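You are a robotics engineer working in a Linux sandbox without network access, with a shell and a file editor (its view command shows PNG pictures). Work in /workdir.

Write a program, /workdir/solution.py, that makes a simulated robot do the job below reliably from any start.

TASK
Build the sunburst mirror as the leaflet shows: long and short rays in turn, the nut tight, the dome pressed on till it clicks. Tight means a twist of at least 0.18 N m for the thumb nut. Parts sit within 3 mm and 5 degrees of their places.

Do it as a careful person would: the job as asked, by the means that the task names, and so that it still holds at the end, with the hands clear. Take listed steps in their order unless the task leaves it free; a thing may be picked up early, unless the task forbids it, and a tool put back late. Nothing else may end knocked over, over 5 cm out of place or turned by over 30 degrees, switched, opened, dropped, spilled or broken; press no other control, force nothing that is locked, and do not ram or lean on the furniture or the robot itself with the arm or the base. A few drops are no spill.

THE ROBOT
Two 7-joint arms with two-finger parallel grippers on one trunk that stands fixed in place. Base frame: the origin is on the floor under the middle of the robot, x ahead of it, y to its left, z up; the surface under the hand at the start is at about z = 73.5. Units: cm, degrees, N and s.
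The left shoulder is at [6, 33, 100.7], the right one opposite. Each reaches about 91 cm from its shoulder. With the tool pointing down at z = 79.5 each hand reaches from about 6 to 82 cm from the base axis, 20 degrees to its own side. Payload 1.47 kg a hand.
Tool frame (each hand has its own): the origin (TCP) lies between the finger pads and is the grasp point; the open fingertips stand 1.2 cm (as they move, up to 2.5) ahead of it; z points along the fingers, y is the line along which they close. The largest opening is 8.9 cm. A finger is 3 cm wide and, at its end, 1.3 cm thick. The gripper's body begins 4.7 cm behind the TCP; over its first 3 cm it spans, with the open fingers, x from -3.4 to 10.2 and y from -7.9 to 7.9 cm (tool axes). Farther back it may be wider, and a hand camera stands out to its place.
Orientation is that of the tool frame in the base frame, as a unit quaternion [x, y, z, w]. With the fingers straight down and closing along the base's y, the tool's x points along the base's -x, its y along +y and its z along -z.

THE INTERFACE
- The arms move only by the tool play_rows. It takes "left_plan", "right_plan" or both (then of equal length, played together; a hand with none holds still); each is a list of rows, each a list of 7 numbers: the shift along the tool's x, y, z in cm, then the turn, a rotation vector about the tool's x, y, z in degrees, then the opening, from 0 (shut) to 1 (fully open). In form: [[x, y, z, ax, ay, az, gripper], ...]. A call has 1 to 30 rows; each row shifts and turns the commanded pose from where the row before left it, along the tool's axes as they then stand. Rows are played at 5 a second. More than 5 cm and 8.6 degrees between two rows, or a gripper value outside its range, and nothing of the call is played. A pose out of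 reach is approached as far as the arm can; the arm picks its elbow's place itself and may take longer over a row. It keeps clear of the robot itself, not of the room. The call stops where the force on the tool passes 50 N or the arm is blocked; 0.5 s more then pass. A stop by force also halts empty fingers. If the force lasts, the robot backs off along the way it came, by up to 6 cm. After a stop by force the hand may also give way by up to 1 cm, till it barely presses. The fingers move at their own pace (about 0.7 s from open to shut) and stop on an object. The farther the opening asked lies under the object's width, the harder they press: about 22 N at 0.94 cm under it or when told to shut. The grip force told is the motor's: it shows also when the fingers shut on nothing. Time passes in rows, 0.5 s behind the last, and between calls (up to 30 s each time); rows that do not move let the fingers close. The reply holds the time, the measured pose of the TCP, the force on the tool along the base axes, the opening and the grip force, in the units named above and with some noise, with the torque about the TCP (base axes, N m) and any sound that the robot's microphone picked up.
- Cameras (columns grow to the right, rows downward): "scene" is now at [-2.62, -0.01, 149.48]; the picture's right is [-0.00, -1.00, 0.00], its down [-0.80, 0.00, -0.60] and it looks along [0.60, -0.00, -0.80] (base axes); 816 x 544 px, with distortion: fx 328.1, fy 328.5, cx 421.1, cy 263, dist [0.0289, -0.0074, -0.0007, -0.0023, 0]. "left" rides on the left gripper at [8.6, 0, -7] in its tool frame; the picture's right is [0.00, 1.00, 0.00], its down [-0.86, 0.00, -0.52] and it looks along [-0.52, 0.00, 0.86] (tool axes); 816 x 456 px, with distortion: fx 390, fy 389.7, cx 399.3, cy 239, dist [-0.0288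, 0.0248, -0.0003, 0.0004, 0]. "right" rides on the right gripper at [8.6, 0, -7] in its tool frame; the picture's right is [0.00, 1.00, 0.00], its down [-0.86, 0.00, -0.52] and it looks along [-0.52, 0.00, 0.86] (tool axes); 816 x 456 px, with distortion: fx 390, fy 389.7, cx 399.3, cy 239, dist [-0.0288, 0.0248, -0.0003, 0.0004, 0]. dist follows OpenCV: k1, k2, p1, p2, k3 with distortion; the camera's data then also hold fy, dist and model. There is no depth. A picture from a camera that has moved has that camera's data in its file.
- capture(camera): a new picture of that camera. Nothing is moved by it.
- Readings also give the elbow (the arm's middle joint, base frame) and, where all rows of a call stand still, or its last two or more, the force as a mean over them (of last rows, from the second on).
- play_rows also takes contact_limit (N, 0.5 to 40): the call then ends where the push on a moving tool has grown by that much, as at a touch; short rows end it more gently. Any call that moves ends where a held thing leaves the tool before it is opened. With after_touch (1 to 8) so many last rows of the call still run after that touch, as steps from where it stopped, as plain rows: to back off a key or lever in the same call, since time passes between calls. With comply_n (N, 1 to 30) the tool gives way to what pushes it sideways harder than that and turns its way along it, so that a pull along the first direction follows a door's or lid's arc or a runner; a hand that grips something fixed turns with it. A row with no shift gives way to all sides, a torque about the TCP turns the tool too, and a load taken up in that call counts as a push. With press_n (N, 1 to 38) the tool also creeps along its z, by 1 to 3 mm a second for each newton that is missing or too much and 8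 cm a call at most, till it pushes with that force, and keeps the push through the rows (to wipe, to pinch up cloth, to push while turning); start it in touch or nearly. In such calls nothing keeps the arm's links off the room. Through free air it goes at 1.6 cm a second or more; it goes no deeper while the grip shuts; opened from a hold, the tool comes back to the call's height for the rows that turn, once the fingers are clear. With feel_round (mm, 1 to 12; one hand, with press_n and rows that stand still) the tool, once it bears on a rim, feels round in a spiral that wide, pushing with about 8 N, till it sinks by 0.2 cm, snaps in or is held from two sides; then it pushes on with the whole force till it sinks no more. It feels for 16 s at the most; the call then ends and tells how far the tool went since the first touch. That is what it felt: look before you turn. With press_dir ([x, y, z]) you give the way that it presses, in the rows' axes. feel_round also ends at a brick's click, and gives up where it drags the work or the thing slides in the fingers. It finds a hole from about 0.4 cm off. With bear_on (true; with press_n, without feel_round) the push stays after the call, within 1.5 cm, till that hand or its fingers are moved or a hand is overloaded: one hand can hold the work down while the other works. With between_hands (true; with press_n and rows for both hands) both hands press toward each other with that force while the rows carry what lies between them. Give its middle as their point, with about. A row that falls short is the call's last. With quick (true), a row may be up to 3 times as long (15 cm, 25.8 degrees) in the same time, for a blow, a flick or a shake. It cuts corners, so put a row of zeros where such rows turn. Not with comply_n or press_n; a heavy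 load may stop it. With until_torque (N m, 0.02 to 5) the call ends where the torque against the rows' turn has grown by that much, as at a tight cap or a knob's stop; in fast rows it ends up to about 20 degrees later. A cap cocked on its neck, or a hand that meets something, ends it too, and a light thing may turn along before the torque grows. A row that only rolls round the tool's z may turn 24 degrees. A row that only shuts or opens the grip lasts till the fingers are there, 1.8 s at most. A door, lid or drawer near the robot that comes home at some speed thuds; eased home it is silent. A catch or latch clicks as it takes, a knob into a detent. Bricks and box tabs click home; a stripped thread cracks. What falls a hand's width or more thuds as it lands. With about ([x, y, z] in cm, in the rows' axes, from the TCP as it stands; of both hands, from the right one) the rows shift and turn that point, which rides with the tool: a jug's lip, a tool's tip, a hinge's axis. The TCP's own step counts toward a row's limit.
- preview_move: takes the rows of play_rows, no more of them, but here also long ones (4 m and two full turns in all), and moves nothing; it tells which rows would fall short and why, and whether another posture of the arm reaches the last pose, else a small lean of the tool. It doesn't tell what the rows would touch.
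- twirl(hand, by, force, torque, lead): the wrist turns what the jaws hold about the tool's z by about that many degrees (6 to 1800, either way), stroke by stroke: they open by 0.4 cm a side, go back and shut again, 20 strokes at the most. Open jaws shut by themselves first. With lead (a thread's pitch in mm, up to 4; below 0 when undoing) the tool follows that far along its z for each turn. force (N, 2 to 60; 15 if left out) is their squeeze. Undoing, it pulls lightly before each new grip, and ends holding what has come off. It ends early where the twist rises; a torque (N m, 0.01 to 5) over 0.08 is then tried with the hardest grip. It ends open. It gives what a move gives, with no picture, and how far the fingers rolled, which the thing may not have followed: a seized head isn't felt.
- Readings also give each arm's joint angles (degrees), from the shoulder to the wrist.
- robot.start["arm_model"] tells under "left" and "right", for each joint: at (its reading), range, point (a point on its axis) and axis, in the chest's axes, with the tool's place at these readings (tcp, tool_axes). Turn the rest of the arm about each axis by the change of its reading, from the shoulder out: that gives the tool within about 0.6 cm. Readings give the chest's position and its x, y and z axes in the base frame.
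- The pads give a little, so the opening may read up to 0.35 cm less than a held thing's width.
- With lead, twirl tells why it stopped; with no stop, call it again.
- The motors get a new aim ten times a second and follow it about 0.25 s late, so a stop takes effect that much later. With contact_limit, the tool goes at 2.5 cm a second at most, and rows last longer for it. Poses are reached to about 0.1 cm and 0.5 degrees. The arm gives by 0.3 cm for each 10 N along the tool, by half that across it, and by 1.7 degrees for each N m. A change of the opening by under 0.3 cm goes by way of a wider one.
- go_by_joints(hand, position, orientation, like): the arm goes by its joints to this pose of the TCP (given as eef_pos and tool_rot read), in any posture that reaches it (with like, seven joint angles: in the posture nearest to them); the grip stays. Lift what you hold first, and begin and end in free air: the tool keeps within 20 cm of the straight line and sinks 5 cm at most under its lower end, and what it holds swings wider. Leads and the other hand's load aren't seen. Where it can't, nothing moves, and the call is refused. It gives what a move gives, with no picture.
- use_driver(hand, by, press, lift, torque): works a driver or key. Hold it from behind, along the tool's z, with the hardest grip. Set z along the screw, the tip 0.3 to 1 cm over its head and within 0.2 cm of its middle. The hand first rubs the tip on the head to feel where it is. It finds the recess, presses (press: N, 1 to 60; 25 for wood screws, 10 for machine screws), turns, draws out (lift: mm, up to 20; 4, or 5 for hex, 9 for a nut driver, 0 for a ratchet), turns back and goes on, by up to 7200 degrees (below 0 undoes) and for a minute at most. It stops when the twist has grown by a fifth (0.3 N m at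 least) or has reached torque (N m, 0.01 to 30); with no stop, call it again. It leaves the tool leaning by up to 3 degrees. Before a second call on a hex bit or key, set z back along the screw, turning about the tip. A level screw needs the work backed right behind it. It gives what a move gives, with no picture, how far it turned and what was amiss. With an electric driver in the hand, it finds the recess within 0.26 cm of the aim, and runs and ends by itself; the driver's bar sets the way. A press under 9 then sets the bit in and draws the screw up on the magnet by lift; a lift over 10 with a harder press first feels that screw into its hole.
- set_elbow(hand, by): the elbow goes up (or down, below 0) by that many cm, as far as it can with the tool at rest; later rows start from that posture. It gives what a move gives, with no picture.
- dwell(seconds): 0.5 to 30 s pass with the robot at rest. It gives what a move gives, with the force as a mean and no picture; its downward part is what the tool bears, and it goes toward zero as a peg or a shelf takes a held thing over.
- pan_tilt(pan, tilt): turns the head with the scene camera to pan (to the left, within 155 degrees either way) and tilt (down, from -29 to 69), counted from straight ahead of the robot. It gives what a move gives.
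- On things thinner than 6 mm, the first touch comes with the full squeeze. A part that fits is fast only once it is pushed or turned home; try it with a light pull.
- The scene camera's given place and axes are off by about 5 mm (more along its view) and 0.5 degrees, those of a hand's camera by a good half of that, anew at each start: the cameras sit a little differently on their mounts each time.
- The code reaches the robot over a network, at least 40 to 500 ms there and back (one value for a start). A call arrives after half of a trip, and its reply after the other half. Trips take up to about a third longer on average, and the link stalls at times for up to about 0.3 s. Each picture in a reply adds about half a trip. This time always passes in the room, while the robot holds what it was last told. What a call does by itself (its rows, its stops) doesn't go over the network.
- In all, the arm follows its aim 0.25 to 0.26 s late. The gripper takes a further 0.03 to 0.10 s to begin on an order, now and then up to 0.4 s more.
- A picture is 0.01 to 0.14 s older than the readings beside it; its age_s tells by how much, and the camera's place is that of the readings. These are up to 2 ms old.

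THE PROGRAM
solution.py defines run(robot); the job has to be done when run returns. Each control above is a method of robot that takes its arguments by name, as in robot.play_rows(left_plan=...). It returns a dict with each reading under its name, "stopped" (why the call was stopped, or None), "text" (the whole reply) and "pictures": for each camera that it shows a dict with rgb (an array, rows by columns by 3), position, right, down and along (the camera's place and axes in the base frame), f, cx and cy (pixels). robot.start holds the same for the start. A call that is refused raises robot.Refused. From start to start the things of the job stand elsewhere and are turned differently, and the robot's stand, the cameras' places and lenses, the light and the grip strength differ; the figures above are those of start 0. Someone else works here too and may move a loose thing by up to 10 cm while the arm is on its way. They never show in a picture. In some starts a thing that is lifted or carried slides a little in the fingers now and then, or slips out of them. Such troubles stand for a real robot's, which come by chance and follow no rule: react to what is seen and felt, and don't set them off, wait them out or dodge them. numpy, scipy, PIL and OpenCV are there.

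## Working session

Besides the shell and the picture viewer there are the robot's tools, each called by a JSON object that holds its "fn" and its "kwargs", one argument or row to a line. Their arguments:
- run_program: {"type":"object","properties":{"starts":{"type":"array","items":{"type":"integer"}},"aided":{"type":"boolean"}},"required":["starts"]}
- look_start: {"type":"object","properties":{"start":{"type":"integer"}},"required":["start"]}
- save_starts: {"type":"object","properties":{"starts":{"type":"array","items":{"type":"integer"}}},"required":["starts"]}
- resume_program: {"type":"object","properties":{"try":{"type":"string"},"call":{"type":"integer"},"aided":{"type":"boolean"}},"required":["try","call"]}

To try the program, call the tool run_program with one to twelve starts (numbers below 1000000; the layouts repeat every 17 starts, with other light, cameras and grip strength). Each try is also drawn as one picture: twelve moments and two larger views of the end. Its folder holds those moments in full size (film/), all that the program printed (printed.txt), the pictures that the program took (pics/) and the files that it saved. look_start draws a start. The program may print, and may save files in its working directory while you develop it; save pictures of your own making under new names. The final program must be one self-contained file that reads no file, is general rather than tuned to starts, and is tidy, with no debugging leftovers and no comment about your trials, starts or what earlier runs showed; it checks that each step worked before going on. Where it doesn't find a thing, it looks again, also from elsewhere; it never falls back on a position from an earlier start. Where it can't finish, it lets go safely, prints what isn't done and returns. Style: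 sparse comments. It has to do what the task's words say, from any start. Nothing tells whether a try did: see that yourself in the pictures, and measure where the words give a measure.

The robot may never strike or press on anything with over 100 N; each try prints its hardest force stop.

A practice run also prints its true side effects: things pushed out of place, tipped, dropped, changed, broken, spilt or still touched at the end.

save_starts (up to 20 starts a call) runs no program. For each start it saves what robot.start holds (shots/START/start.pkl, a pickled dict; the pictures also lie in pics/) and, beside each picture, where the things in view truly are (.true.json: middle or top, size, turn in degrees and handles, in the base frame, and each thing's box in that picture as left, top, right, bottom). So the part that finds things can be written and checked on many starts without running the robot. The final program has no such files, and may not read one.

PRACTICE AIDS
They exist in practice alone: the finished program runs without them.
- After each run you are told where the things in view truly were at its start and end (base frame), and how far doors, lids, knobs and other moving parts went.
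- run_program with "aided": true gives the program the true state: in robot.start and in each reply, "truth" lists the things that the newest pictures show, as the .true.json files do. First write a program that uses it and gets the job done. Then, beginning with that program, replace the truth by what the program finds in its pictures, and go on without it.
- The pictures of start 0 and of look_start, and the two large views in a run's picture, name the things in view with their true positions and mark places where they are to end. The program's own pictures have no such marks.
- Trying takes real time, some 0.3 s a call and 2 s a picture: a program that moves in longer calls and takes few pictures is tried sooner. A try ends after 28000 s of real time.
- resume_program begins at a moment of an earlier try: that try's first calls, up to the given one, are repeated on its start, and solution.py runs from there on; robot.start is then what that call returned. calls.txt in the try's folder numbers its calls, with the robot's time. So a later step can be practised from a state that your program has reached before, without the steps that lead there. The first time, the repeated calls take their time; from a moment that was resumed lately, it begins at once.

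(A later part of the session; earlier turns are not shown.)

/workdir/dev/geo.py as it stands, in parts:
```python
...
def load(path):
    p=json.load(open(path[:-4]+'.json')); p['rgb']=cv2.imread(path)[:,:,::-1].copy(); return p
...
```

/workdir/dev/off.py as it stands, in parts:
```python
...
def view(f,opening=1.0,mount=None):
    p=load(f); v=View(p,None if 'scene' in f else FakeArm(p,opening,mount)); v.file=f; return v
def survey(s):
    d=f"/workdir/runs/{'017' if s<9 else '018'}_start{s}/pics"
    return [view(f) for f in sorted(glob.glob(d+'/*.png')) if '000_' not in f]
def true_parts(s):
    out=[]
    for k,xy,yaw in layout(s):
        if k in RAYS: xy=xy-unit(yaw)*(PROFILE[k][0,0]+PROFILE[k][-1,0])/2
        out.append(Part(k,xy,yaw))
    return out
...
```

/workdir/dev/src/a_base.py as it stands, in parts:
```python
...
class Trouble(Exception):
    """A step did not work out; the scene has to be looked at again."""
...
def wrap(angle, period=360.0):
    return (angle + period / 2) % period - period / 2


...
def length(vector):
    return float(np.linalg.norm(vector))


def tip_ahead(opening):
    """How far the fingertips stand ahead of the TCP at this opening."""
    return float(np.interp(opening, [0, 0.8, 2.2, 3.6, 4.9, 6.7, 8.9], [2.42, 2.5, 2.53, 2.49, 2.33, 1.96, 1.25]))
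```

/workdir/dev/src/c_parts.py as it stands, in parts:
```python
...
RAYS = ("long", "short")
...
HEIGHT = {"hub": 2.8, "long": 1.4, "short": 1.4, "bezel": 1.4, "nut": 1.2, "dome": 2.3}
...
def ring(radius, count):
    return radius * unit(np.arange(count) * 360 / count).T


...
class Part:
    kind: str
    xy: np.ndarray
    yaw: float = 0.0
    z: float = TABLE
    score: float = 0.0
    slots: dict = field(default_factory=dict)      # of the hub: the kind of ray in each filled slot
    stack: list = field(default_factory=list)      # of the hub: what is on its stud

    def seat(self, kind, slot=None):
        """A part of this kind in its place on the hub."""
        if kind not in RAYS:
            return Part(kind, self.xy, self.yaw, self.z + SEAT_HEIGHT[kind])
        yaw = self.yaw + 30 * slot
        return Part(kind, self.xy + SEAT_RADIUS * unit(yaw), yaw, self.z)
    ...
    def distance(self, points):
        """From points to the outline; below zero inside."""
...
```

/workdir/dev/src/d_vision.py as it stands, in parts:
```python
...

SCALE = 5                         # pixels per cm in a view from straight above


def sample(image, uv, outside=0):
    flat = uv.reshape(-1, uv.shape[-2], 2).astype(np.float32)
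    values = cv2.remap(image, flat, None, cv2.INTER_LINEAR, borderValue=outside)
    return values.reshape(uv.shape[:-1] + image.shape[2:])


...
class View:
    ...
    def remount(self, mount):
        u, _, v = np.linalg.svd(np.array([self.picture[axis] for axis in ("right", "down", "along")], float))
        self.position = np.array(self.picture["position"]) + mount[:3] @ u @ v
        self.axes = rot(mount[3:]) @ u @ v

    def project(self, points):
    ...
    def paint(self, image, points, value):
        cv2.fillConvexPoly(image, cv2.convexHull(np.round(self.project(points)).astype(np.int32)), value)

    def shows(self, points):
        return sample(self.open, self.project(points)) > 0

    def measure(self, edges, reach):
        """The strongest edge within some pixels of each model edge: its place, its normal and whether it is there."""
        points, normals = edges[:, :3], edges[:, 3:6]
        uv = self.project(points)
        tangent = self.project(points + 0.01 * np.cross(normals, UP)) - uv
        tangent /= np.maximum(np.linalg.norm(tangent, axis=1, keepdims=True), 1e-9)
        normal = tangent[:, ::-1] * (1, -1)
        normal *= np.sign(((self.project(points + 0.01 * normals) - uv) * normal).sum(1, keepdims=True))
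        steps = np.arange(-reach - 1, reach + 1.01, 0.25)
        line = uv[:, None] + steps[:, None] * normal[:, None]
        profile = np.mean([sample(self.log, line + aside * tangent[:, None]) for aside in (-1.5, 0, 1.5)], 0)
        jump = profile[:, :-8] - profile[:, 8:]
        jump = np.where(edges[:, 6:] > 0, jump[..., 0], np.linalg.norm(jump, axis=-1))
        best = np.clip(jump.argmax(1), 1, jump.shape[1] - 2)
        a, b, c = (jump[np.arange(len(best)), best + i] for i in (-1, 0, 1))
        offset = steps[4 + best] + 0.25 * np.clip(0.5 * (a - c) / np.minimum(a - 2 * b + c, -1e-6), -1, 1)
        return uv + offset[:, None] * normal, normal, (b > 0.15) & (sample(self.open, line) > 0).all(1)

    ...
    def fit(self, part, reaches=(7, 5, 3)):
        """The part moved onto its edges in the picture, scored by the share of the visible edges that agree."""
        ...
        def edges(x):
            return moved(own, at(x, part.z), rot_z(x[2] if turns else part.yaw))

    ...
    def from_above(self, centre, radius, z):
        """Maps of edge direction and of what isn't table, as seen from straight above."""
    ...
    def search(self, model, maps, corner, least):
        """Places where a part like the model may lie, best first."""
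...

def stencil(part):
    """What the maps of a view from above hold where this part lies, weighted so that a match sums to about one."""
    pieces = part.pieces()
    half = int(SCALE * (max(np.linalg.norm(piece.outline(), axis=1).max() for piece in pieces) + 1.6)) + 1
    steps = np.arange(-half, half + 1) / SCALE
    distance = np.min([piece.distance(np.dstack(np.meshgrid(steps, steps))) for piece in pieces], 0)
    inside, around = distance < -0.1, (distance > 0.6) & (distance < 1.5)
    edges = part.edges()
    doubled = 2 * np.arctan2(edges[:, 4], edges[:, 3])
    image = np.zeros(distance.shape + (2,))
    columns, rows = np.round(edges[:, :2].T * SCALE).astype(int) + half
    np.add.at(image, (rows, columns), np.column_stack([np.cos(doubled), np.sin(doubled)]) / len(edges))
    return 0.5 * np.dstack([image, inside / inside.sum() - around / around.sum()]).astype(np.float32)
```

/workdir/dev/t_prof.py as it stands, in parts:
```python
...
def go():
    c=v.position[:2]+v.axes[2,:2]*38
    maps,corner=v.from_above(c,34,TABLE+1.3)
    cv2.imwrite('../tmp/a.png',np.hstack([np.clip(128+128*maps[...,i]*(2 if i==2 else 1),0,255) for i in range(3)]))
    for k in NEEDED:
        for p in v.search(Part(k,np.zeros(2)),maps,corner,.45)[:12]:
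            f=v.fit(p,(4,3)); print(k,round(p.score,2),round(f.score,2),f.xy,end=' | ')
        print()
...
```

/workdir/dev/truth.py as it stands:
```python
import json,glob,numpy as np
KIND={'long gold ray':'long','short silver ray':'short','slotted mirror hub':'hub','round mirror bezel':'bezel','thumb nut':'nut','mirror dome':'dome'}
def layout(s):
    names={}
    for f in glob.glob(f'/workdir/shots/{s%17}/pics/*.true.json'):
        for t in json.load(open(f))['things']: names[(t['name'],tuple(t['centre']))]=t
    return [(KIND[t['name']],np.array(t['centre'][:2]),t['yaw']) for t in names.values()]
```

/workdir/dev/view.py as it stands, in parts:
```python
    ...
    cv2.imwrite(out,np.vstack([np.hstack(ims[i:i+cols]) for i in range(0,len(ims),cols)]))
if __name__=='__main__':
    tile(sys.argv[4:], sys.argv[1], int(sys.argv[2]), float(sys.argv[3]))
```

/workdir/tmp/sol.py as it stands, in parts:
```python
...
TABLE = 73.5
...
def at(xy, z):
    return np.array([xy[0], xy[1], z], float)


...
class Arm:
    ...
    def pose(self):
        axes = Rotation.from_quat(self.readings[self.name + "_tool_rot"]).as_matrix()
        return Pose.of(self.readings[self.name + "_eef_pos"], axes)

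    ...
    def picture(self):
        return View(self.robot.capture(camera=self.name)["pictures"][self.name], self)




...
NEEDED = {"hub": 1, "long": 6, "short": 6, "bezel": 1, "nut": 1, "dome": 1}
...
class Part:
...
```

```bash
cd /workdir/dev && cat > t_det2.py <<'E'
from off import *
R=pickle.load(open('../tmp/det0.pkl','rb'))+pickle.load(open('../tmp/det9.pkl','rb'))
im=np.full((600,900,3),255,np.uint8)
for i,k in enumerate(NEEDED):
    o=np.array([i%3*300,i//3*300]); cv2.rectangle(im,tuple(o),tuple(o+299),(0,0,0)); cv2.putText(im,k,tuple(o+[5,15]),0,.5,0)
    for a in (.6,.7,.8,.9): cv2.line(im,(o[0]+int((a-.45)*540),o[1]),(o[0]+int((a-.45)*540),o[1]+299),(220,220,220))
    for a in (.2,.4,.6,.8): cv2.line(im,(o[0],o[1]+int(290-a*280)),(o[0]+299,o[1]+int(290-a*280)),(220,220,220))
    for r in sorted(R,key=lambda r:not r[3]):
        if r[2]==k: cv2.circle(im,(o[0]+int((r[4]-.45)*540),o[1]+int(290-r[5]*280)),2,(0,160,0) if r[3] else (0,0,255) if r[8]=='-' else (255,150,0),-1)
cv2.imwrite('../tmp/a.png',im)
for s in range(17):
    T=true_parts(s)
    for i,t in enumerate(T):
        c=[(round(r[4],2),round(r[5],2)) for r in R if r[0]==s and r[3] and r[9]==i]
        if not c or max(a+b for a,b in c)<1.55: print(s,t.kind,t.xy,c)
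E
python3 t_det2.py
```

```text
1 hub [55.1  4.8] [(0.61, 0.77)]
1 long [66.02  1.78] [(0.51, 0.9)]
1 dome [ 67.1 -29.1] [(0.75, 0.38), (0.71, 0.67), (0.83, 0.48)]
3 long [51.38  1.05] [(0.6, 0.93), (0.59, 0.95)]
3 bezel [60.8 53.1] [(0.86, 0.69), (0.64, 0.79)]
4 dome [ 69.9 -23.8] [(0.65, 0.49), (0.83, 0.45)]
6 dome [ 46.7 -27.1] [(0.85, 0.52), (0.88, 0.64)]
7 dome [55.1  5.5] [(0.74, 0.75)]
9 long [84.26 40.52] [(0.84, 0.68)]
9 bezel [57.9 57.3] [(0.8, 0.74)]
9 dome [54.7 -2.2] [(0.81, 0.46)]
10 hub [55.2  1.1] [(0.61, 0.92)]
10 dome [ 48.6 -35.4] [(0.88, 0.57), (0.76, 0.57)]
11 long [52.91 44.08] [(0.81, 0.55)]
11 long [53.57  2.58] []
11 bezel [40.7 41.6] [(0.83, 0.67), (0.62, 0.71)]
11 dome [61.9  7.6] [(0.86, 0.39)]
12 short [56.82  0.48] [(0.7, 0.8)]
12 dome [ 48.1 -29.4] [(0.85, 0.59), (0.89, 0.48)]
13 hub [58.1  3.8] [(0.56, 0.95)]
14 long [48.96 16.82] [(0.8, 0.74)]
14 long [64.29 25.08] [(0.5, 0.76), (0.75, 0.57), (0.55, 0.99)]
14 bezel [39. 46.] [(0.85, 0.68)]
14 dome [ 32.5 -18.6] [(0.75, 0.73), (0.75, 0.73), (0.82, 0.3)]
15 hub [56.   1.8] [(0.53, 0.83)]
```

View /workdir/tmp/a.png

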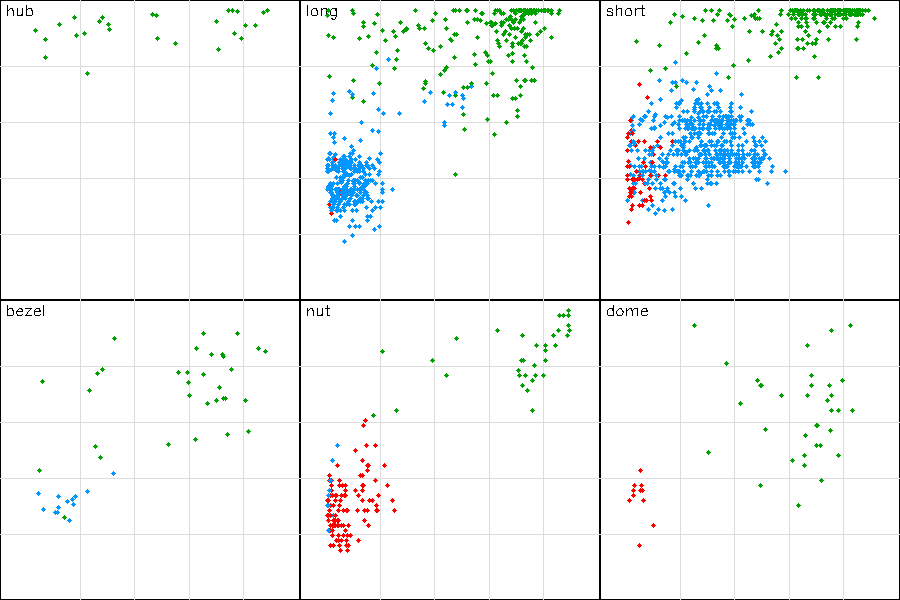

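```bash
cd /workdir/dev && cat > t_det3.py <<'E'
from off import *
R=pickle.load(open('../tmp/det0.pkl','rb'))+pickle.load(open('../tmp/det9.pkl','rb'))
def crop(r,h):
    v=view(r[1]); p=Part(r[2],r[6],r[7],score=r[5]); c=v.project(at(p.xy,TABLE+1))
    k=200/(2*h); M=np.array([[k,0,100-k*c[0]],[0,k,100-k*c[1]]]); im=cv2.warpAffine(v.picture['rgb'][:,:,::-1],M,(200,200),flags=cv2.INTER_CUBIC)
    for u in v.project(p.edges()[:,:3]): cv2.circle(im,tuple(np.round(M@[*u,1]).astype(int)),0,(0,0,255),-1)
    cv2.putText(im,f'{r[0]} {r[4]:.2f} {r[5]:.2f}',(2,12),0,.45,(0,255,0)); return im
rows=[[crop(r,45) for r in R if r[2]=='dome' and r[3]][::4][:8],[crop(r,30) for r in R if r[2]=='nut' and r[3]][::4][:8],
 [crop(r,30) for r in sorted([r for r in R if r[2]=='nut' and r[8]=='-'],key=lambda r:-r[4]-r[5])[:8]],
 [crop(r,75) for r in R if r[2]=='bezel' and r[3]][::4][:8],
 [crop(r,75) for r in sorted([r for r in R if r[2]=='long' and r[3] and r[4]>.7],key=lambda r:r[5])[:8]]]
cv2.imwrite('../tmp/a.png',np.vstack([np.hstack(r) for r in rows]))
E
python3 t_det3.py
```

```text
(no output)
```

View /workdir/tmp/a.png

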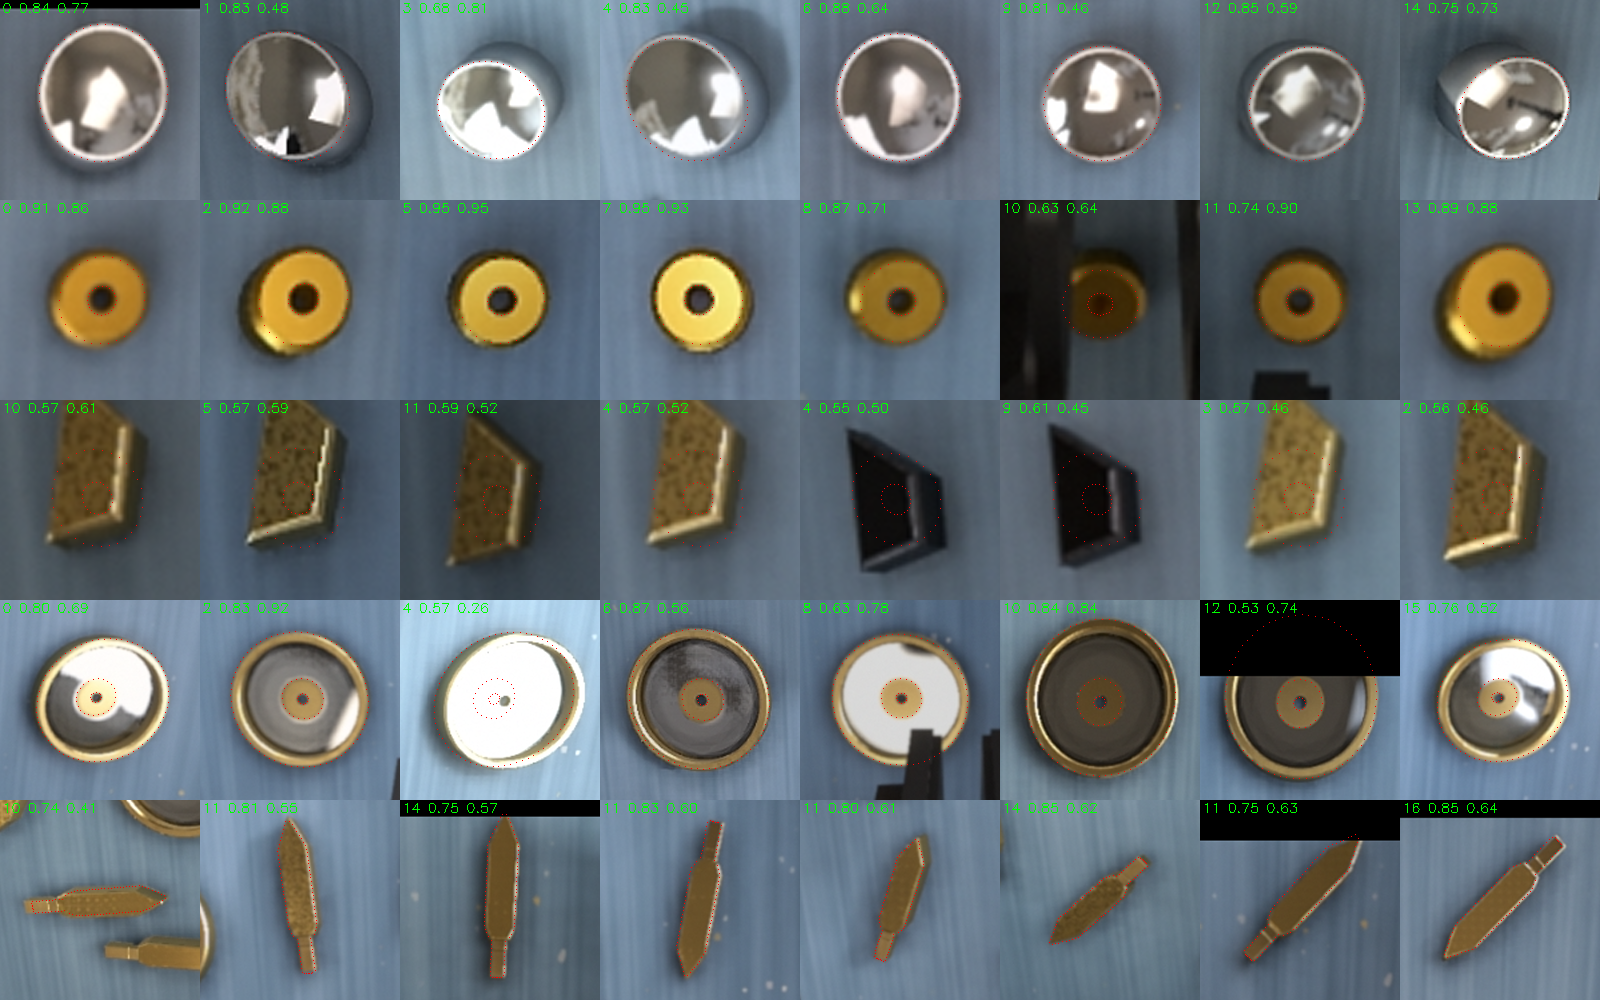

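```bash
cd /workdir && for r in 013 014 015; do echo "== $r"; awk '/^def run/,0' runs/${r}_start0/solution.py | cut -c1-260; cut -c1-200 runs/${r}_start0/printed.txt | head -24; done
```

```text
== 013
def run(robot):
    b = Bot(robot); L='left'
    def play(rows,tag,**kw):
        b.last=robot.play_rows(left_plan=[[float(v) for v in r] for r in rows],**kw); b.cmd[L]=b.pose(L); b.show(L,tag+' yaw %.0f'%yaw_of(b.pose(L)[1])); return b.last
    p0=b.pose(L)[0]; G=.48
    play([[0,0,0,0,0,20,0]]*5+[[0,0,0,0,0,0,G]]+[[0,0,0,0,0,-20,G]]*10,'turn',press_n=8)
    tr(b,'nut hub')
    for k in range(16):
        dz=b.pose(L)[0][2]-78.1
        if abs(dz)>.1: play([[0,0,dz,0,0,0,G]],'level')
        r=play([[0,0,0,0,0,0,0]]*2+[[0,0,0,0,0,20,0]]*10+[[0,0,0,0,0,0,G]]+[[0,0,0,0,0,-20,G]]*10,'turn',press_n=8,until_torque=.12)
        if k%2==0: tr(b,'nut hub')
        if r['stopped']: break
    tr(b,'nut hub')
    play([[0,0,0,0,0,0,0]]*5,'still')
    for k in range(8):
        r=play([[0,0,0,0,0,0,0]]*2+[[0,0,0,0,0,2,0]]*3+[[0,0,0,0,0,0,0]]*4,'tight',press_n=20,bear_on=True)
        tr(b,'nut hub')
turn yaw -99 l [54.79  2.53 78.52] err [0. 0. 0.] [0. 0. 0.] F [0.3, 0.0, 0.1] T [-0.03, 0.01, 0.0] op 4.23 0.0 j [ 53  36 -24 102  19  46 100] el [ 21.  18. 121.] t 145.8 
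truth [('r hub', [54.9, 2.4, 74.9], [0.11, -0.13, -3.62], -80.0, 0), ('b nut', [54.9, 2.4, 76.6], [0.11, -0.13, -1.92], 26.0, 0)]
level yaw -100 l [54.77  2.44 78.07] err [0. 0. 0.] [0. 0. 0.] F [0.0, -0.4, 0.6] T [-0.02, 0.03, 0.0] op 4.23 0.0 j [ 53  36 -24 102  19  46 100] el [ 21.  17. 121.] t 147.0 
turn yaw -100 l [54.72  2.45 78.11] err [0. 0. 0.] [0. 0. 0.] F [-0.2, -0.5, -0.4] T [0.0, 0.02, -0.01] op 4.3 0.2 j [ 50  36 -20 102  16  45 102] el [ 21.  18. 122.] t 153.3 
truth [('r hub', [54.9, 2.4, 74.9], [0.18, -0.05, -3.21], -80.0, 0), ('b nut', [54.9, 2.4, 76.6], [0.18, -0.05, -1.51], -161.0, 0)]
turn yaw -100 l [54.82  2.47 78.17] err [0. 0. 0.] [0. 0. 0.] F [0.5, 0.2, -0.8] T [0.0, 0.0, -0.04] op 4.27 0.1 j [ 47  35 -17 102  14  45 104] el [ 21.  19. 122.] t 159.9 
turn yaw -99 l [54.78  2.45 78.12] err [0. 0. 0.] [0. 0. 0.] F [0.2, -0.1, 0.6] T [0.0, 0.01, -0.04] op 4.23 0.0 j [ 46  35 -15 102  12  45 105] el [ 22.  19. 122.] t 166.3 
truth [('r hub', [54.8, 2.4, 74.9], [0.02, -0.05, -3.22], -81.0, 0), ('b nut', [54.8, 2.4, 76.4], [0.02, -0.05, -1.72], 167.0, 0)]
turn yaw -99 l [54.83  2.44 78.14] err [0. 0. 0.] [0. 0. 0.] F [0.5, 0.3, -0.2] T [-0.03, 0.0, 0.02] op 4.33 0.1 j [ 44  35 -14 102  11  45 106] el [ 22.  19. 122.] t 172.8 
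turn yaw -100 l [54.71  2.38 78.09] err [0. 0. 0.] [0. 0. 0.] F [-0.9, -0.1, -0.5] T [0.01, -0.01, 0.06] op 4.2 0.1 j [ 43  34 -13 102  10  44 106] el [ 22.  19. 122.] t 179.1 
truth [('r hub', [54.8, 2.5, 74.9], [0.09, 0.12, -3.19], -82.0, 0), ('b nut', [54.8, 2.5, 76.3], [0.09, 0.12, -1.79], 149.0, 0)]
turn yaw -99 l [54.87  2.42 78.18] err [0. 0. 0.] [0. 0. 0.] F [0.5, -1.2, 0.1] T [0.03, -0.01, -0.01] op 4.2 0.1 j [ 43  35 -12 102  10  45 106] el [ 22.  20. 122.] t 185.7 
turn yaw -99 l [54.79  2.52 78.11] err [0. 0. 0.] [0. 0. 0.] F [1.2, 0.7, -0.2] T [-0.02, -0.03, -0.02] op 4.31 0.1 j [ 42  34 -12 102   9  45 107] el [ 22.  20. 122.] t 192.0 
truth [('r hub', [54.8, 2.4, 74.9], [0.01, -0.12, -3.21], -83.0, 0), ('b nut', [54.8, 2.4, 76.2], [0.01, -0.12, -1.91], 131.0, 0)]
turn yaw -100 l [54.77  2.48 78.15] err [0. 0. 0.] [0. 0. 0.] F [-0.2, -0.8, 0.9] T [-0.02, -0.02, -0.01] op 4.24 0.0 j [ 42  34 -11 102   9  44 107] el [ 22.  20. 122.] t 198.6 
turn yaw -100 l [54.81  2.44 78.1 ] err [0. 0. 0.] [0. 0. 0.] F [0.1, 0.1, 0.3] T [-0.01, 0.01, 0.0] op 4.28 0.1 j [ 42  34 -11 102   9  44 107] el [ 22.  20. 122.] t 204.9 
truth [('r hub', [54.6, 2.5, 74.9], [-0.21, 0.06, -3.2], -83.0, 0), ('b nut', [54.6, 2.5, 76.0], [-0.21, 0.06, -2.1], 100.0, 0)]
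turn yaw -100 l [54.76  2.49 78.11] err [0. 0. 0.] [0. 0. 0.] F [-0.8, 0.0, 0.0] T [-0.01, -0.03, -0.03] op 4.24 0.1 j [ 41  34 -11 102   8  44 107] el [ 22.  20. 122.] t 211.6 
turn yaw -100 l [54.79  2.44 78.19] err [0. 0. 0.] [0. 0. 0.] F [-0.3, -0.6, 0.1] T [0.01, 0.0, 0.0] op 4.32 0.1 j [ 41  34 -10 102   8  45 107] el [ 22.  20. 122.] t 218.0 
truth [('r hub', [54.8, 2.5, 74.9], [0.01, 0.06, -3.29], -85.0, 0), ('b nut', [54.8, 2.5, 75.9], [0.01, 0.06, -2.29], 71.0, 0)]
turn yaw 104 l [54.77  2.43 78.05] err [0. 0. 0.] [0. 0. 0.] F [-0.9, 0.7, 0.8] T [-0.03, -0.01, 0.05] op 2.92 22.1 j [ 15  36  20 102 -17  45 -33] el [ 26.  26. 122.] t 222.1 ['stopped in row 11 (lef
truth [('r hub', [54.8, 2.4, 74.9], [0.03, -0.03, -3.15], -87.0, 0), ('b nut', [54.8, 2.4, 75.8], [0.03, -0.03, -2.25], -89.0, 0)]
still yaw 104 l [54.87  2.42 78.03] err [0. 0. 0.] [0. 0. 0.] F [-0.3, -0.5, 0.5] T [0.0, 0.03, 0.02] op 2.92 22.0 j [ 15  36  20 102 -17  45 -33] el [ 26.  26. 121.] t 224.3 
tight yaw 98 l [55.06  2.24 77.69] err [0. 0. 0.] [0. 0. 0.] F [-5.5, 1.5, 19.8] T [0.17, 0.43, 0.14] op 2.92 21.6 j [ 14  37  21 101 -18  46 -38] el [ 27.  26. 121.] t 226.8 
== 014
def run(robot):
    b = Bot.__new__(Bot); b.r=robot; b.last=robot.dwell(seconds=.5); b.log=[]; b.grip={'left':0,'right':1}; b.cmd={h:b.pose(h) for h in b.grip}; L='left'
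    b.by(L,[0,0,.8],grip=.48); b.last=robot.dwell(seconds=.5); b.cmd[L]=b.pose(L)
    b.by(L,[0,0,6]); H=np.array([55.3,2.1,0]); c=np.array([53,-20.8,0]); yaw=120
    b.move(L,c+[0,0,84],down(yaw),grip=.8); tr(b,'dome')
    x,q=fitc(View(b.snap(L,'dome'),FIX[L]),DOME,c,73.5); print('dome',x,q)
    b.move(L,c+[0,0,76.5],step=1,contact_limit=5); b.move(L,grip=0,still=3); z0=b.pose(L)[0][2]; tr(b,'dome')
    b.by(L,[0,0,5]); b.move(L,H+[0,0,z0+4],down(yaw)); b.move(L,H+[0,0,z0+3.3]); tr(b,'dome hub')
    b.by(L,[0,0,-1.8],step=.1,contact_limit=3,tag='down'); print('height',b.pose(L)[0][2]-z0); tr(b,'dome hub')
    for k in range(4):
        b.by(L,[0,0,-.25],step=.05,still=3,tag='push');  print('height',b.pose(L)[0][2]-z0); tr(b,'dome hub')
        print(b.last['text'])
        if b.last['left_ft_force'][2]>15: break
    b.cmd[L]=b.pose(L)
    b.save()
move l [54.87  2.17 77.54] err [-0.25  0.39 -0.98] [ 0.  -0.  -0.1] F [-1.0, -0.6, 6.5] T [0.12, 0.12, 0.06] op 4.36 1.0 j [  4  40  33 101 -29  47 -94] el [ 28.  29. 120.] t 248.3 
move l [54.74  2.27 83.24] err [-0.13  0.1  -0.3 ] [-0.   0.   0.1] F [-0.1, 0.4, -0.8] T [0.0, 0.02, 0.02] op 4.26 0.0 j [  2  34  36 100 -24  53 -97] el [ 26.  29. 123.] t 250.7 
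move l [ 52.84 -20.66  83.46] err [-0.16  0.14 -0.54] [-0.1  0.3 -0. ] F [-0.4, 1.0, 0.4] T [0.0, -0.03, 0.02] op 7.17 0.0 j [ 43  65  17  40 -16  77  -6] el [ 26.  12. 109.] t 254.5 
truth [(' dome', [53.0, -20.8, 74.6], [0.16, -0.14, -8.86], 110.0, 0)]
dome [ 53.05613368 -20.8243492 ] 0.625
move l [ 52.91 -20.63  75.97] err [-0.09  0.17 -0.53] [-0.1  0.3 -0. ] F [0.6, -0.7, 0.2] T [0.0, 0.02, -0.01] op 7.17 0.1 j [ 42  69  16  44 -16  68  -6] el [ 27.  12. 106.] t 259.0 
move l [ 52.92 -20.63  75.99] err [-0.08  0.17 -0.51] [-0.1  0.3 -0. ] F [-0.4, 0.3, -0.8] T [0.01, 0.0, 0.0] op 5.4 22.2 j [ 42  69  16  44 -16  68  -6] el [ 27.  12. 106.] t 260.9 
truth [(' dome', [53.0, -20.8, 74.7], [0.08, -0.17, -1.29], 110.0, 0)]
move l [ 53.   -20.54  80.86] err [ 0.    0.26 -0.64] [-0.1  0.3 -0. ] F [0.0, 0.0, -0.6] T [0.03, 0.02, 0.02] op 5.4 21.9 j [ 42  66  17  42 -16  74  -6] el [ 26.  12. 108.] t 262.3 
move l [55.12  2.14 79.52] err [-0.18  0.04 -0.47] [-0.1  0.3 -0.1] F [-1.0, 0.1, -0.7] T [0.02, 0.0, -0.01] op 5.4 22.1 j [ 17  35  18 100 -13  47 -20] el [ 26.  26. 122.] t 264.2 
move l [55.3   2.26 78.82] err [ 0.    0.16 -0.47] [0.3 0.2 0.1] F [0.0, 0.1, -0.5] T [-0.02, 0.01, -0.01] op 5.4 21.9 j [ 17  36  17 100 -14  47 -19] el [ 26.  25. 122.] t 265.2 
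truth [('r hub', [55.2, 2.1, 74.9], [-0.1, -0.16, -3.92], -97.0, 0), (' dome', [55.4, 2.1, 77.4], [0.1, -0.16, -1.42], 110.0, 0)]
down l [55.3   2.27 78.73] err [0.   0.17 1.24] [0.3 0.2 0.1] F [0.5, 0.4, 0.0] T [0.03, 0.02, -0.01] op 5.4 22.2 j [ 17  36  17 100 -14  47 -19] el [ 26.  25. 122.] t 266.8 ['stopped in row 3 (left h
height 2.740000000000009
truth [('r hub', [55.2, 2.1, 74.9], [-0.1, -0.17, -3.83], -97.0, 0), (' dome', [55.4, 2.1, 77.4], [0.1, -0.17, -1.33], 110.0, 0)]
push l [55.32  2.26 78.72] err [ 0.02 -0.01  0.24] [-0.1  0.1 -0.1] F [-1.0, 0.9, 3.8] T [0.04, 0.11, 0.0] op 5.4 21.5 j [ 17  36  17 100 -14  47 -19] el [ 26.  25. 122.] t 269.5 
height 2.730000000000004
truth [('r hub', [55.2, 2.1, 74.9], [-0.12, -0.16, -3.82], -97.0, 0), (' dome', [55.4, 2.1, 77.4], [0.08, -0.16, -1.32], 110.0, 0)]
clock: 269.5
left_eef_pos: [55.32, 2.26, 78.72]
left_tool_rot: [0.866, -0.5, -0.003, 0.0]
left_ft_force: [-1.0, 0.9, 3.8]
left_mean force: [-1.23, 1.09, 4.27]
left_torque: [0.04, 0.11, 0.0]
== 015
def run(robot):
    b = Bot.__new__(Bot); b.r=robot; b.last=robot.dwell(seconds=.5); b.log=[]; b.grip={'left':0,'right':1}; b.cmd={h:b.pose(h) for h in b.grip}; L='left'
    b.by(L,[0,0,.8],grip=.48)
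    b.by(L,[0,0,6]); b.cmd[L]=b.pose(L); H=np.array([55.2,2.05,0]); c=np.array([53.05,-20.82,0]); yaw=120
    b.move(L,c+[0,0,84],down(yaw),grip=.8)
    b.move(L,c+[0,0,76.7],step=1,contact_limit=5); b.move(L,grip=0,still=3); z0=b.pose(L)[0][2]; tr(b,'dome')
    b.by(L,[0,0,5]); b.move(L,H+[.25,0,z0+4],down(yaw)); b.move(L,H+[.25,0,z0+3.3]); tr(b,'dome hub')
    b.by(L,[0,0,-1.8],step=.1,contact_limit=3,tag='down'); print('height',b.pose(L)[0][2]-z0); tr(b,'dome hub')
    b.by(L,[0,0,0],still=2,press_n=9,feel_round=4,tag='feel'); print('height',b.pose(L)[0][2]-z0); print({k:v for k,v in b.last.items() if not k.startswith(('left','right','chest','text','truth'))});  tr(b,'dome hub')
    b.by(L,[0,0,.5],tag='ease'); tr(b,'dome hub')
    b.move(L,grip=.7,still=2); b.by(L,[0,0,4]); T=tr(b,'dome hub'); b.cmd[L]=b.pose(L)
    b.move(L,grip=0,still=2); c=np.array(T[-1]['centre']); 
    b.move(L,c+[0,0,4.5],down(yaw)); b.by(L,[0,0,-2.5],step=.15,contact_limit=3,tag='down')
    for k in range(10):
        b.by(L,[0,0,-.25],step=.05,still=3,tag='push'); print({k:v for k,v in b.last.items() if not k.startswith(('left','right','chest','text','truth'))})
        if b.last['left_ft_force'][2]>35: break
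    b.by(L,[0,0,6]);  tr(b,'dome hub')
    b.save()
move l [54.87  2.19 77.53] err [-0.23  0.41 -0.98] [ 0.  -0.  -0.1] F [-1.3, -1.0, 7.4] T [0.08, 0.13, 0.05] op 4.36 1.1 j [  4  40  33 101 -29  47 -94] el [ 28.  29. 120.] t 248.3 
move l [54.72  2.2  83.21] err [-0.38  0.42 -1.3 ] [0. 0. 0.] F [-0.2, -0.7, -0.9] T [-0.01, -0.03, -0.02] op 4.24 0.1 j [  2  34  36 100 -25  53 -96] el [ 26.  29. 123.] t 249.4 
move l [ 53.06 -20.77  83.81] err [ 0.01  0.05 -0.19] [ 0.1 -0.1 -0. ] F [0.3, -0.4, 0.3] T [0.02, 0.02, -0.03] op 7.17 0.1 j [ 43  66  17  37 -16  78  -6] el [ 26.  12. 108.] t 252.6 
move l [ 53.11 -20.67  76.64] err [ 0.06  0.15 -0.06] [ 0.1 -0.1 -0.1] F [-0.1, 0.3, 0.6] T [-0.01, 0.04, 0.02] op 7.17 0.0 j [ 42  69  16  43 -16  70  -6] el [ 26.  12. 106.] t 256.2 
move l [ 53.13 -20.67  76.68] err [ 0.08  0.15 -0.02] [ 0.1 -0.1 -0.1] F [0.4, 1.0, 0.2] T [0.0, 0.01, 0.04] op 5.46 22.1 j [ 42  69  16  43 -16  70  -6] el [ 26.  12. 106.] t 258.1 
truth [(' dome', [53.2, -20.7, 74.7], [0.07, -0.03, -1.98], 110.0, 0)]
move l [ 53.19 -20.63  81.44] err [ 0.14  0.19 -0.26] [ 0.1  0.1 -0.1] F [-0.2, -0.7, -0.4] T [0.0, 0.0, 0.0] op 5.46 0.2 j [ 43  66  16  40 -16  75  -6] el [ 26.  12. 108.] t 259.6 
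move l [55.62  2.02 80.63] err [ 0.17 -0.03 -0.05] [ 0.   0.3 -0.1] F [0.7, 0.0, -0.3] T [0.0, 0.0, 0.0] op 5.46 21.7 j [ 17  34  18  99 -13  49 -20] el [ 26.  26. 122.] t 262.2 
move l [55.66  2.19 79.86] err [ 0.21  0.14 -0.12] [ 0.   0.3 -0.1] F [0.2, -0.5, -0.5] T [0.03, -0.02, 0.01] op 5.46 21.6 j [ 17  35  18  99 -13  48 -20] el [ 26.  26. 122.] t 263.9 
truth [('r hub', [55.2, 2.1, 74.9], [-0.46, -0.09, -4.96], -97.0, 0), (' dome', [55.7, 2.2, 77.8], [0.04, 0.01, -2.06], 110.0, 0)]
down l [55.58  2.09 79.65] err [0.13 0.04 1.47] [ 0.   0.3 -0.1] F [0.3, 0.1, 0.4] T [0.0, -0.02, 0.0] op 5.46 21.7 j [ 17  35  18  99 -13  48 -20] el [ 26.  25. 122.] t 266.3 ['stopped in row 7 (left
height 2.969999999999999
truth [('r hub', [55.2, 2.1, 74.9], [-0.38, 0.01, -4.75], -97.0, 0), (' dome', [55.6, 2.1, 77.6], [0.02, 0.01, -2.05], 110.0, 0)]
feel l [55.11  2.31 78.49] err [-0.47  0.22 -1.16] [-0.2 -0.7  0. ] F [-1.5, 1.0, 0.9] T [-0.04, -0.07, 0.03] op 5.46 22.1 j [ 17  35  17 102 -14  45 -19] el [ 26.  25. 122.] t 271.7 ['the left tool w
height 1.809999999999988
{'stopped': 'stopped in row 3 (left hand): it sank and bears again, or is held from two sides; the commanded pose is now the measured one', 'clock': 271.7, 'the left tool went since the first touch': 
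truth [('r hub', [55.1, 2.3, 74.9], [-0.01, -0.01, -3.59], -98.0, 0), (' dome', [55.1, 2.3, 76.5], [-0.01, -0.01, -1.99], 110.0, 1)]
ease l [55.1   2.34 78.91] err [-0.01  0.03 -0.08] [ 0.   0.3 -0. ] F [0.1, 0.6, -3.5] T [-0.02, -0.01, -0.01] op 5.46 22.3 j [ 17  35  17 101 -14  46 -19] el [ 25.  26. 122.] t 273.0 
truth [('r hub', [55.1, 2.3, 75.3], [0.0, -0.04, -3.61], -98.0, 0), (' dome', [55.1, 2.3, 76.9], [0.0, -0.04, -2.01], 110.0, 0)]
move l [55.09  2.32 79.01] err [-0.02  0.01  0.02] [ 0.   0.3 -0. ] F [0.9, -0.8, 1.2] T [0.0, 0.0, 0.02] op 6.24 0.0 j [ 17  35  17 101 -14  46 -19] el [ 26.  25. 122.] t 274.8 
move l [55.24  2.28 82.97] err [ 0.13 -0.03 -0.02] [-0.1  0.1 -0. ] F [-0.1, -0.6, -0.6] T [0.0, 0.0, -0.04] op 6.24 0.0 j [ 16  31  18 100 -12  51 -20] el [ 24.  26. 123.] t 275.9 
truth [('r hub', [55.1, 2.3, 74.9], [-0.14, 0.02, -8.07], -98.0, 0), (' dome', [55.1, 2.3, 76.5], [-0.14, 0.02, -6.47], 110.0, 0)]
move l [55.21  2.26 82.9 ] err [-0.03 -0.02 -0.07] [ 0.1  0.2 -0. ] F [0.2, 0.0, -0.6] T [0.06, 0.03, 0.0] op 0.0 18.2 j [ 16  31  18 100 -12  51 -20] el [ 24.  26. 123.] t 278.1 
move l [54.98  2.36 80.96] err [-0.12  0.06 -0.04] [ 0.2  0.4 -0.1] F [0.6, -0.3, 0.0] T [-0.02, 0.01, 0.0] op 0.0 18.3 j [ 17  33  18 100 -13  49 -20] el [ 25.  25. 122.] t 279.2 
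```

```bash
cd /workdir/dev && python3 - <<'E'
s=open('src/d_vision.py').read()
s=s.replace('''    def measure(self, edges, reach):''','''    def cover(self, image, part, value, margin):
        """Paints a part's silhouette, widened by a margin."""
        outline = part.outline()
        outline = (outline[:, None] + ring(margin, 8)).reshape(-1, 2)
        self.paint(image, np.vstack([np.insert(outline, 2, part.z + z, 1) for z in (0, HEIGHT[part.kind])]), value)

    def colours(self, part):
        """The blueness at points all over a part's top, as far as they are in sight."""
        points = np.insert(part.xy + 0.6 * (part.outline() - part.xy), 2, part.z + 1.2, 1)
        points = np.vstack([points, (points + np.roll(points, 3, 0)) / 2])
        return sample(self.blue, self.project(points))[self.shows(points)]

    def misses(self, part):
        """Whether there is bare table where the part should be."""
        colours = self.colours(part)
        return len(colours) >= 8 and np.mean(colours > 0.6 * self.table_blue) > 0.5

    def measure(self, edges, reach):''')
s=s.replace('''

def stencil(part):''','''
    def detect(self, models):
        """All parts like the models that lie below the camera, scored by their match and their fit together."""
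        height = self.position[2] - TABLE
        maps, corner = self.from_above(self.position[:2] + height * self.axes[2, :2], min(1.2 * height, 34), TABLE + 1.3)
        found = []
        for model in models:
            rivals = []
            for rough in self.search(model, maps, corner, 0.4 if model.kind == "hub" else 0.5)[:12]:
                if any(part.overlaps(rough) for part in rivals if part.score > 1.5):
                    continue
                part = self.fit(rough, (6, 4, 3) if height < 25 else (4, 3))
                part.score += rough.score
                part.view = self
                colours = self.colours(part)
                golden = len(colours) > 0 and np.median(colours) < -0.5
                if part.score > LEAST_SCORE[part.kind] and not (golden and part.kind in ("short", "dome")):
                    rivals.append(part)
            found += rivals
        return found


def stencil(part):''')
s=s.replace('''SCALE = 5                         # pixels per cm in a view from straight above
''','''SCALE = 5                         # pixels per cm in a view from straight above
LEAST_SCORE = {"hub": 1.15, "long": 1.25, "short": 1.35, "bezel": 1.15, "nut": 1.3, "dome": 1.1}
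''')
s+='''

def calibrate(views, part):
    """The correction of a hand camera's mount that makes its views of one part agree, and how well they then do."""
    def edges(x):
        return replace(part, xy=x[6:8], yaw=x[8]).edges()

    def misfit(x, measured):
        model = edges(x)
        for view in views:
            view.remount(x[:6])
        prior = np.concatenate([x[:6], 0.1 * (x[6:] - start[6:])])
        return np.concatenate([view.misfit(model, m) for view, m in zip(views, measured)] + [prior])

    x = start = np.concatenate([views[0].arm.mount, part.xy, [part.yaw]])
    measured = []
    for view in views:
        sighted = max((p for p in view.detect([part]) if p.overlaps(part)), key=lambda p: p.score, default=None)
        if sighted is None:
            return None
        sighted.yaw = part.yaw + wrap(sighted.yaw - part.yaw, 30)
        measured.append(view.measure(sighted.edges(), 3))
    for reach in (4, 3, None):
        x = least_squares(misfit, x, args=(measured,), loss="soft_l1", f_scale=0.5).x
        errors = misfit(x, measured)
        if reach:
            measured = [view.measure(edges(x), reach) for view in views]
    return x[:6] if np.median(abs(errors)) < 0.9 else None
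'''
open('src/d_vision.py','w').write(s)
s=open('src/c_parts.py').read()
s=s.replace('''    slots: dict''','''    view: object = None                            # where it was last seen
    slots: dict''')
s+='''
    def gap_to(self, other):
        return float(min(a.distance(b.rim()).min() for a, b in ((self, other), (other, self))))

    def rim(self):
        """Points all along the outline, and the middle."""
        corners = self.outline()
        shares = np.linspace(0, 1, 8 if self.kind in RAYS else 1, endpoint=False)[:, None, None]
        return np.vstack([*(corners + shares * (np.roll(corners, -1, 0) - corners)), self.xy])

    def overlaps(self, other):
        """Whether the two take up much the same place."""
        return length(self.xy - other.xy) < 8 and max(np.mean(a.distance(b.rim()) < 0.6) for a, b in ((self, other), (other, self))) > 0.5
'''
open('src/c_parts.py','w').write(s)
E
cat > src/e_scene.py <<'E'


# ---------------------------------------------------------------- the table and what is on it

CELL = 0.5
GRID = np.dstack(np.meshgrid(np.arange(12, 102, CELL), np.arange(-72, 76, CELL), indexing="ij"))
LEVELS = np.arange(0.5, 29)


def box_points(xs, ys, zs, spacing):
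    axes = [np.linspace(low, high, int((high - low) / spacing) + 2) for low, high in (xs, ys, zs)]
    points = np.array(list(itertools.product(*axes)))
    return points[np.any([np.isin(points[:, i], (axis[0], axis[-1])) for i, axis in enumerate(axes)], 0)]


BODY = np.vstack([box_points((-4.6, 11.4), (-8.7, 8.7), (-7.7, -4.5), 2), box_points((-6, 13.5), (-7, 7), (-14, -7.7), 3),
                  box_points((-6.5, 6.5), (-6.5, 6.5), (-29, -14), 3)])
FINGER = box_points((-1.5, 1.5), (0, 1.3), (-4.5, 0), 0.5)


def finger_points(gap):
    points = FINGER + (0, gap / 2, tip_ahead(gap))
    return np.vstack([points, points * (1, -1, 1)])


def lookup(layer, points):
    index = np.round((np.asarray(points)[..., :2] - GRID[0, 0]) / CELL).astype(int)
    return layer[np.clip(index[..., 0], 0, len(layer) - 1), np.clip(index[..., 1], 0, layer.shape[1] - 1)]


def distance_from(mask):
    return ndimage.distance_transform_edt(~mask) * CELL


class Scene:
    """The job's parts, and the space that other things may take up: all that no picture has shown to be empty."""

    def __init__(self, hub=None):
        self.parts = []
        self.hub_model = hub or Part("hub", np.zeros(2))
        self.solid = np.ones(GRID.shape[:2] + LEVELS.shape, bool)
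        self.bare = np.zeros(GRID.shape[:2], bool)
        self.inside = self.height = None

    def of_kind(self, kind):
        return sorted((part for part in self.parts if part.kind == kind), key=lambda part: -part.score)

    @property
    def hub(self):
        return next(iter(self.of_kind("hub")), None)

    def pieces(self, without=()):
        return [piece for part in self.parts if part not in without for piece in part.pieces()]

    def nearest(self, part, within):
        near = [other for other in self.of_kind(part.kind) if length(other.xy - part.xy) < within]
        return min(near, key=lambda other: length(other.xy - part.xy), default=None)

    def forget(self, part):
        self.parts = [other for other in self.parts if other is not part]

    def find_hub(self, view):
        """The hub with what is built on it, first looked for where it was."""
        model = self.hub_model
        if self.hub:
            hub = view.fit(model)
            if hub.score > 0.65:
                return [replace(hub, score=hub.score + 1, view=view)] if length(hub.xy - view.position[:2]) < 14 else []
        return view.detect([model])

    def observe(self, *views):
        built = [piece.kind for piece in self.hub_model.pieces()]
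        models = [Part(kind, np.zeros(2)) for kind, count in NEEDED.items() if built.count(kind) < count]
        hubs = [hub for view in views if view.arm for hub in self.find_hub(view)]
        if hubs:
            self.set_hub(max(hubs, key=lambda hub: hub.score))
        elif self.hub and any(view.misses(self.hub) for view in views):
            self.forget(self.hub)
        taken = self.hub.pieces() if self.hub else []
        found = []
        for part in sorted((p for view in views if view.arm for p in view.detect(models)), key=lambda p: -p.score):
            if not any(part.overlaps(other) for other in found + taken):
                found.append(part)
        self.parts = found + [part for part in self.parts if part.kind == "hub" or not (
            any(part.overlaps(other) for other in found) or any(view.misses(part) for view in views))]
        self.carve(views)

    def set_hub(self, hub):
        self.hub_model = hub
        self.parts = [hub] + [part for part in self.parts if part.kind != "hub"]

    def carve(self, views):
        for view in views:
            table = (view.blue > 0.3 * view.table_blue).astype(np.uint8)
            table = cv2.morphologyEx(table, cv2.MORPH_CLOSE, np.ones((5, 5)))
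            empty = table.copy()
            for piece in self.pieces():
                view.cover(empty, piece, 1, 0.7 if view.arm else 2.0)
            empty = cv2.erode(empty, np.ones((5, 5))) * view.open
            x, y, z = np.nonzero(self.solid)
            self.solid[x, y, z] = sample(empty, view.project(np.column_stack([GRID[x, y], TABLE + LEVELS[z]]))) == 0
            self.bare |= sample(table * view.open, view.project(np.insert(GRID, 2, TABLE, 2))) > 0
        patches, _ = ndimage.label(ndimage.binary_opening(self.bare, iterations=3))
        top = np.argwhere(patches == 1 + np.bincount(patches.ravel(), minlength=2)[1:].argmax())
        if len(top) == 0:
            raise Trouble("the table is not in sight")
        hull = cv2.fillConvexPoly(np.zeros(patches.shape, np.uint8), cv2.convexHull(top[:, ::-1].astype(np.int32)), 1) > 0
        self.inside = distance_from(~hull) - distance_from(hull)
        standing = np.cumprod(self.solid[..., :3], 2).all(2) | self.solid[..., 0]
        patches, _ = ndimage.label(self.solid & (self.inside > 1.5)[..., None])
        grounded = np.isin(patches, np.unique(patches[..., 0])[1:])
        self.height = (grounded * (LEVELS + 1)).max(2)

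    def room(self, pose, gap, without=(), load=None):
        """How far the fingers and their load stay from the parts; below zero if the hand meets anything."""
        fingers = finger_points(gap) @ pose.axes.T + pose.p
        points = np.vstack([fingers, BODY @ pose.axes.T + pose.p] + ([np.insert(load.rim(), 2, load.z, 1)] if load else []))
        foreign = lookup(self.height, points)
        if np.any((foreign > 0) & (points[:, 2] < TABLE + foreign)):
            return -1.0
        room = 2.0
        for piece in self.pieces(without):
            low = points[points[:, 2] < piece.z + HEIGHT[piece.kind] + 0.25]
            if len(low) and length(piece.xy - pose.p[:2]) < 22:
                room = min(room, piece.distance(low).min())
        return float(room)
E
sed -i '/standing = np.cumprod/d' src/e_scene.py
python3 - <<'E'
s=open('/workdir/dev/src/d_vision.py').read()
s=s.replace('''    flat = uv.reshape(-1, uv.shape[-2], 2).astype(np.float32)
    values = cv2.remap(image, flat, None, cv2.INTER_LINEAR, borderValue=outside)
    return values.reshape(uv.shape[:-1] + image.shape[2:])
''','''    count = uv.size // 2
    rows = np.zeros((count // 512 + 1, 512, 2), np.float32)
    rows.reshape(-1, 2)[:count] = uv.reshape(-1, 2)
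    values = cv2.remap(image, rows, None, cv2.INTER_LINEAR)
    return values.reshape(-1, *image.shape[2:])[:count].reshape(uv.shape[:-1] + image.shape[2:])
''').replace("def sample(image, uv, outside=0):","def sample(image, uv):")
open('/workdir/dev/src/d_vision.py','w').write(s)
E
cat > t_scene.py <<'E'
from off import *
def mapimg(sc,extra=()):
    h=sc.height; im=cv2.applyColorMap(np.clip(h*8.5,0,255).astype(np.uint8),cv2.COLORMAP_JET); im[h==0]=230; im[sc.inside<0]=120
    im=cv2.resize(im,None,fx=2,fy=2,interpolation=0)
    for p in list(sc.pieces())+list(extra):
        cv2.fillPoly(im,[np.round((p.outline()-GRID[0,0])*4)[:,::-1].astype(np.int32)],{'long':(0,170,220),'short':(150,150,150),'hub':(0,0,0),'bezel':(0,200,0),'nut':(0,0,255),'dome':(255,0,255)}[p.kind])
    return im[::-1,::-1].copy()
if __name__=='__main__':
  for s in map(int,sys.argv[1:]):
    T=true_parts(s); t0=time.time(); sc=Scene(); sc.observe(*survey(s))
    miss=[(t.kind,t.xy) for t in T if not sc.nearest(t,1.5)]
    extra=[(p.kind,p.xy,round(p.score,2)) for p in sc.parts if not any(t.kind==p.kind and length(t.xy-p.xy)<1.5 for t in T)]
    print(s,round(time.time()-t0),'miss',miss,'extra',extra,flush=True)
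    im=mapimg(sc); cv2.putText(im,str(s),(5,20),0,.7,(255,255,255),2); cv2.imwrite(f'../tmp/map{s}.png',im)
    for p in sc.parts: p.view=None
    pickle.dump(sc,open(f'../tmp/scene{s}.pkl','wb'))
E
(python3 t_scene.py 0 1 2 3 4 5 6 7 8 & sleep 1; python3 t_scene.py 9 10 11 12 13 14 15 16; wait); python3 -c "
import cv2,numpy as np
I=[cv2.imread(f'../tmp/map{s}.png') for s in (0,1,2,3,4,7,9,10,12,14,15,16)]
cv2.imwrite('../tmp/a.png',np.vstack([np.hstack(I[i:i+3]) for i in range(0,12,3)]))"
```

```text
0 21 miss [] extra []
9 21 miss [] extra []
10 17 miss [] extra []
1 18 miss [('long', array([66.02,  1.78]))] extra []
11 17 miss [('long', array([53.57,  2.58]))] extra []
2 16 miss [] extra []
3 16 miss [] extra []
12 18 miss [] extra [('long', array([42.02,  6.63]), 1.35)]
4 15 miss [] extra []
13 15 miss [] extra []
14 16 miss [] extra []
5 17 miss [] extra []
6 14 miss [] extra []
15 15 miss [] extra []
7 16 miss [] extra []
16 17 miss [] extra []
8 13 miss [] extra []
```

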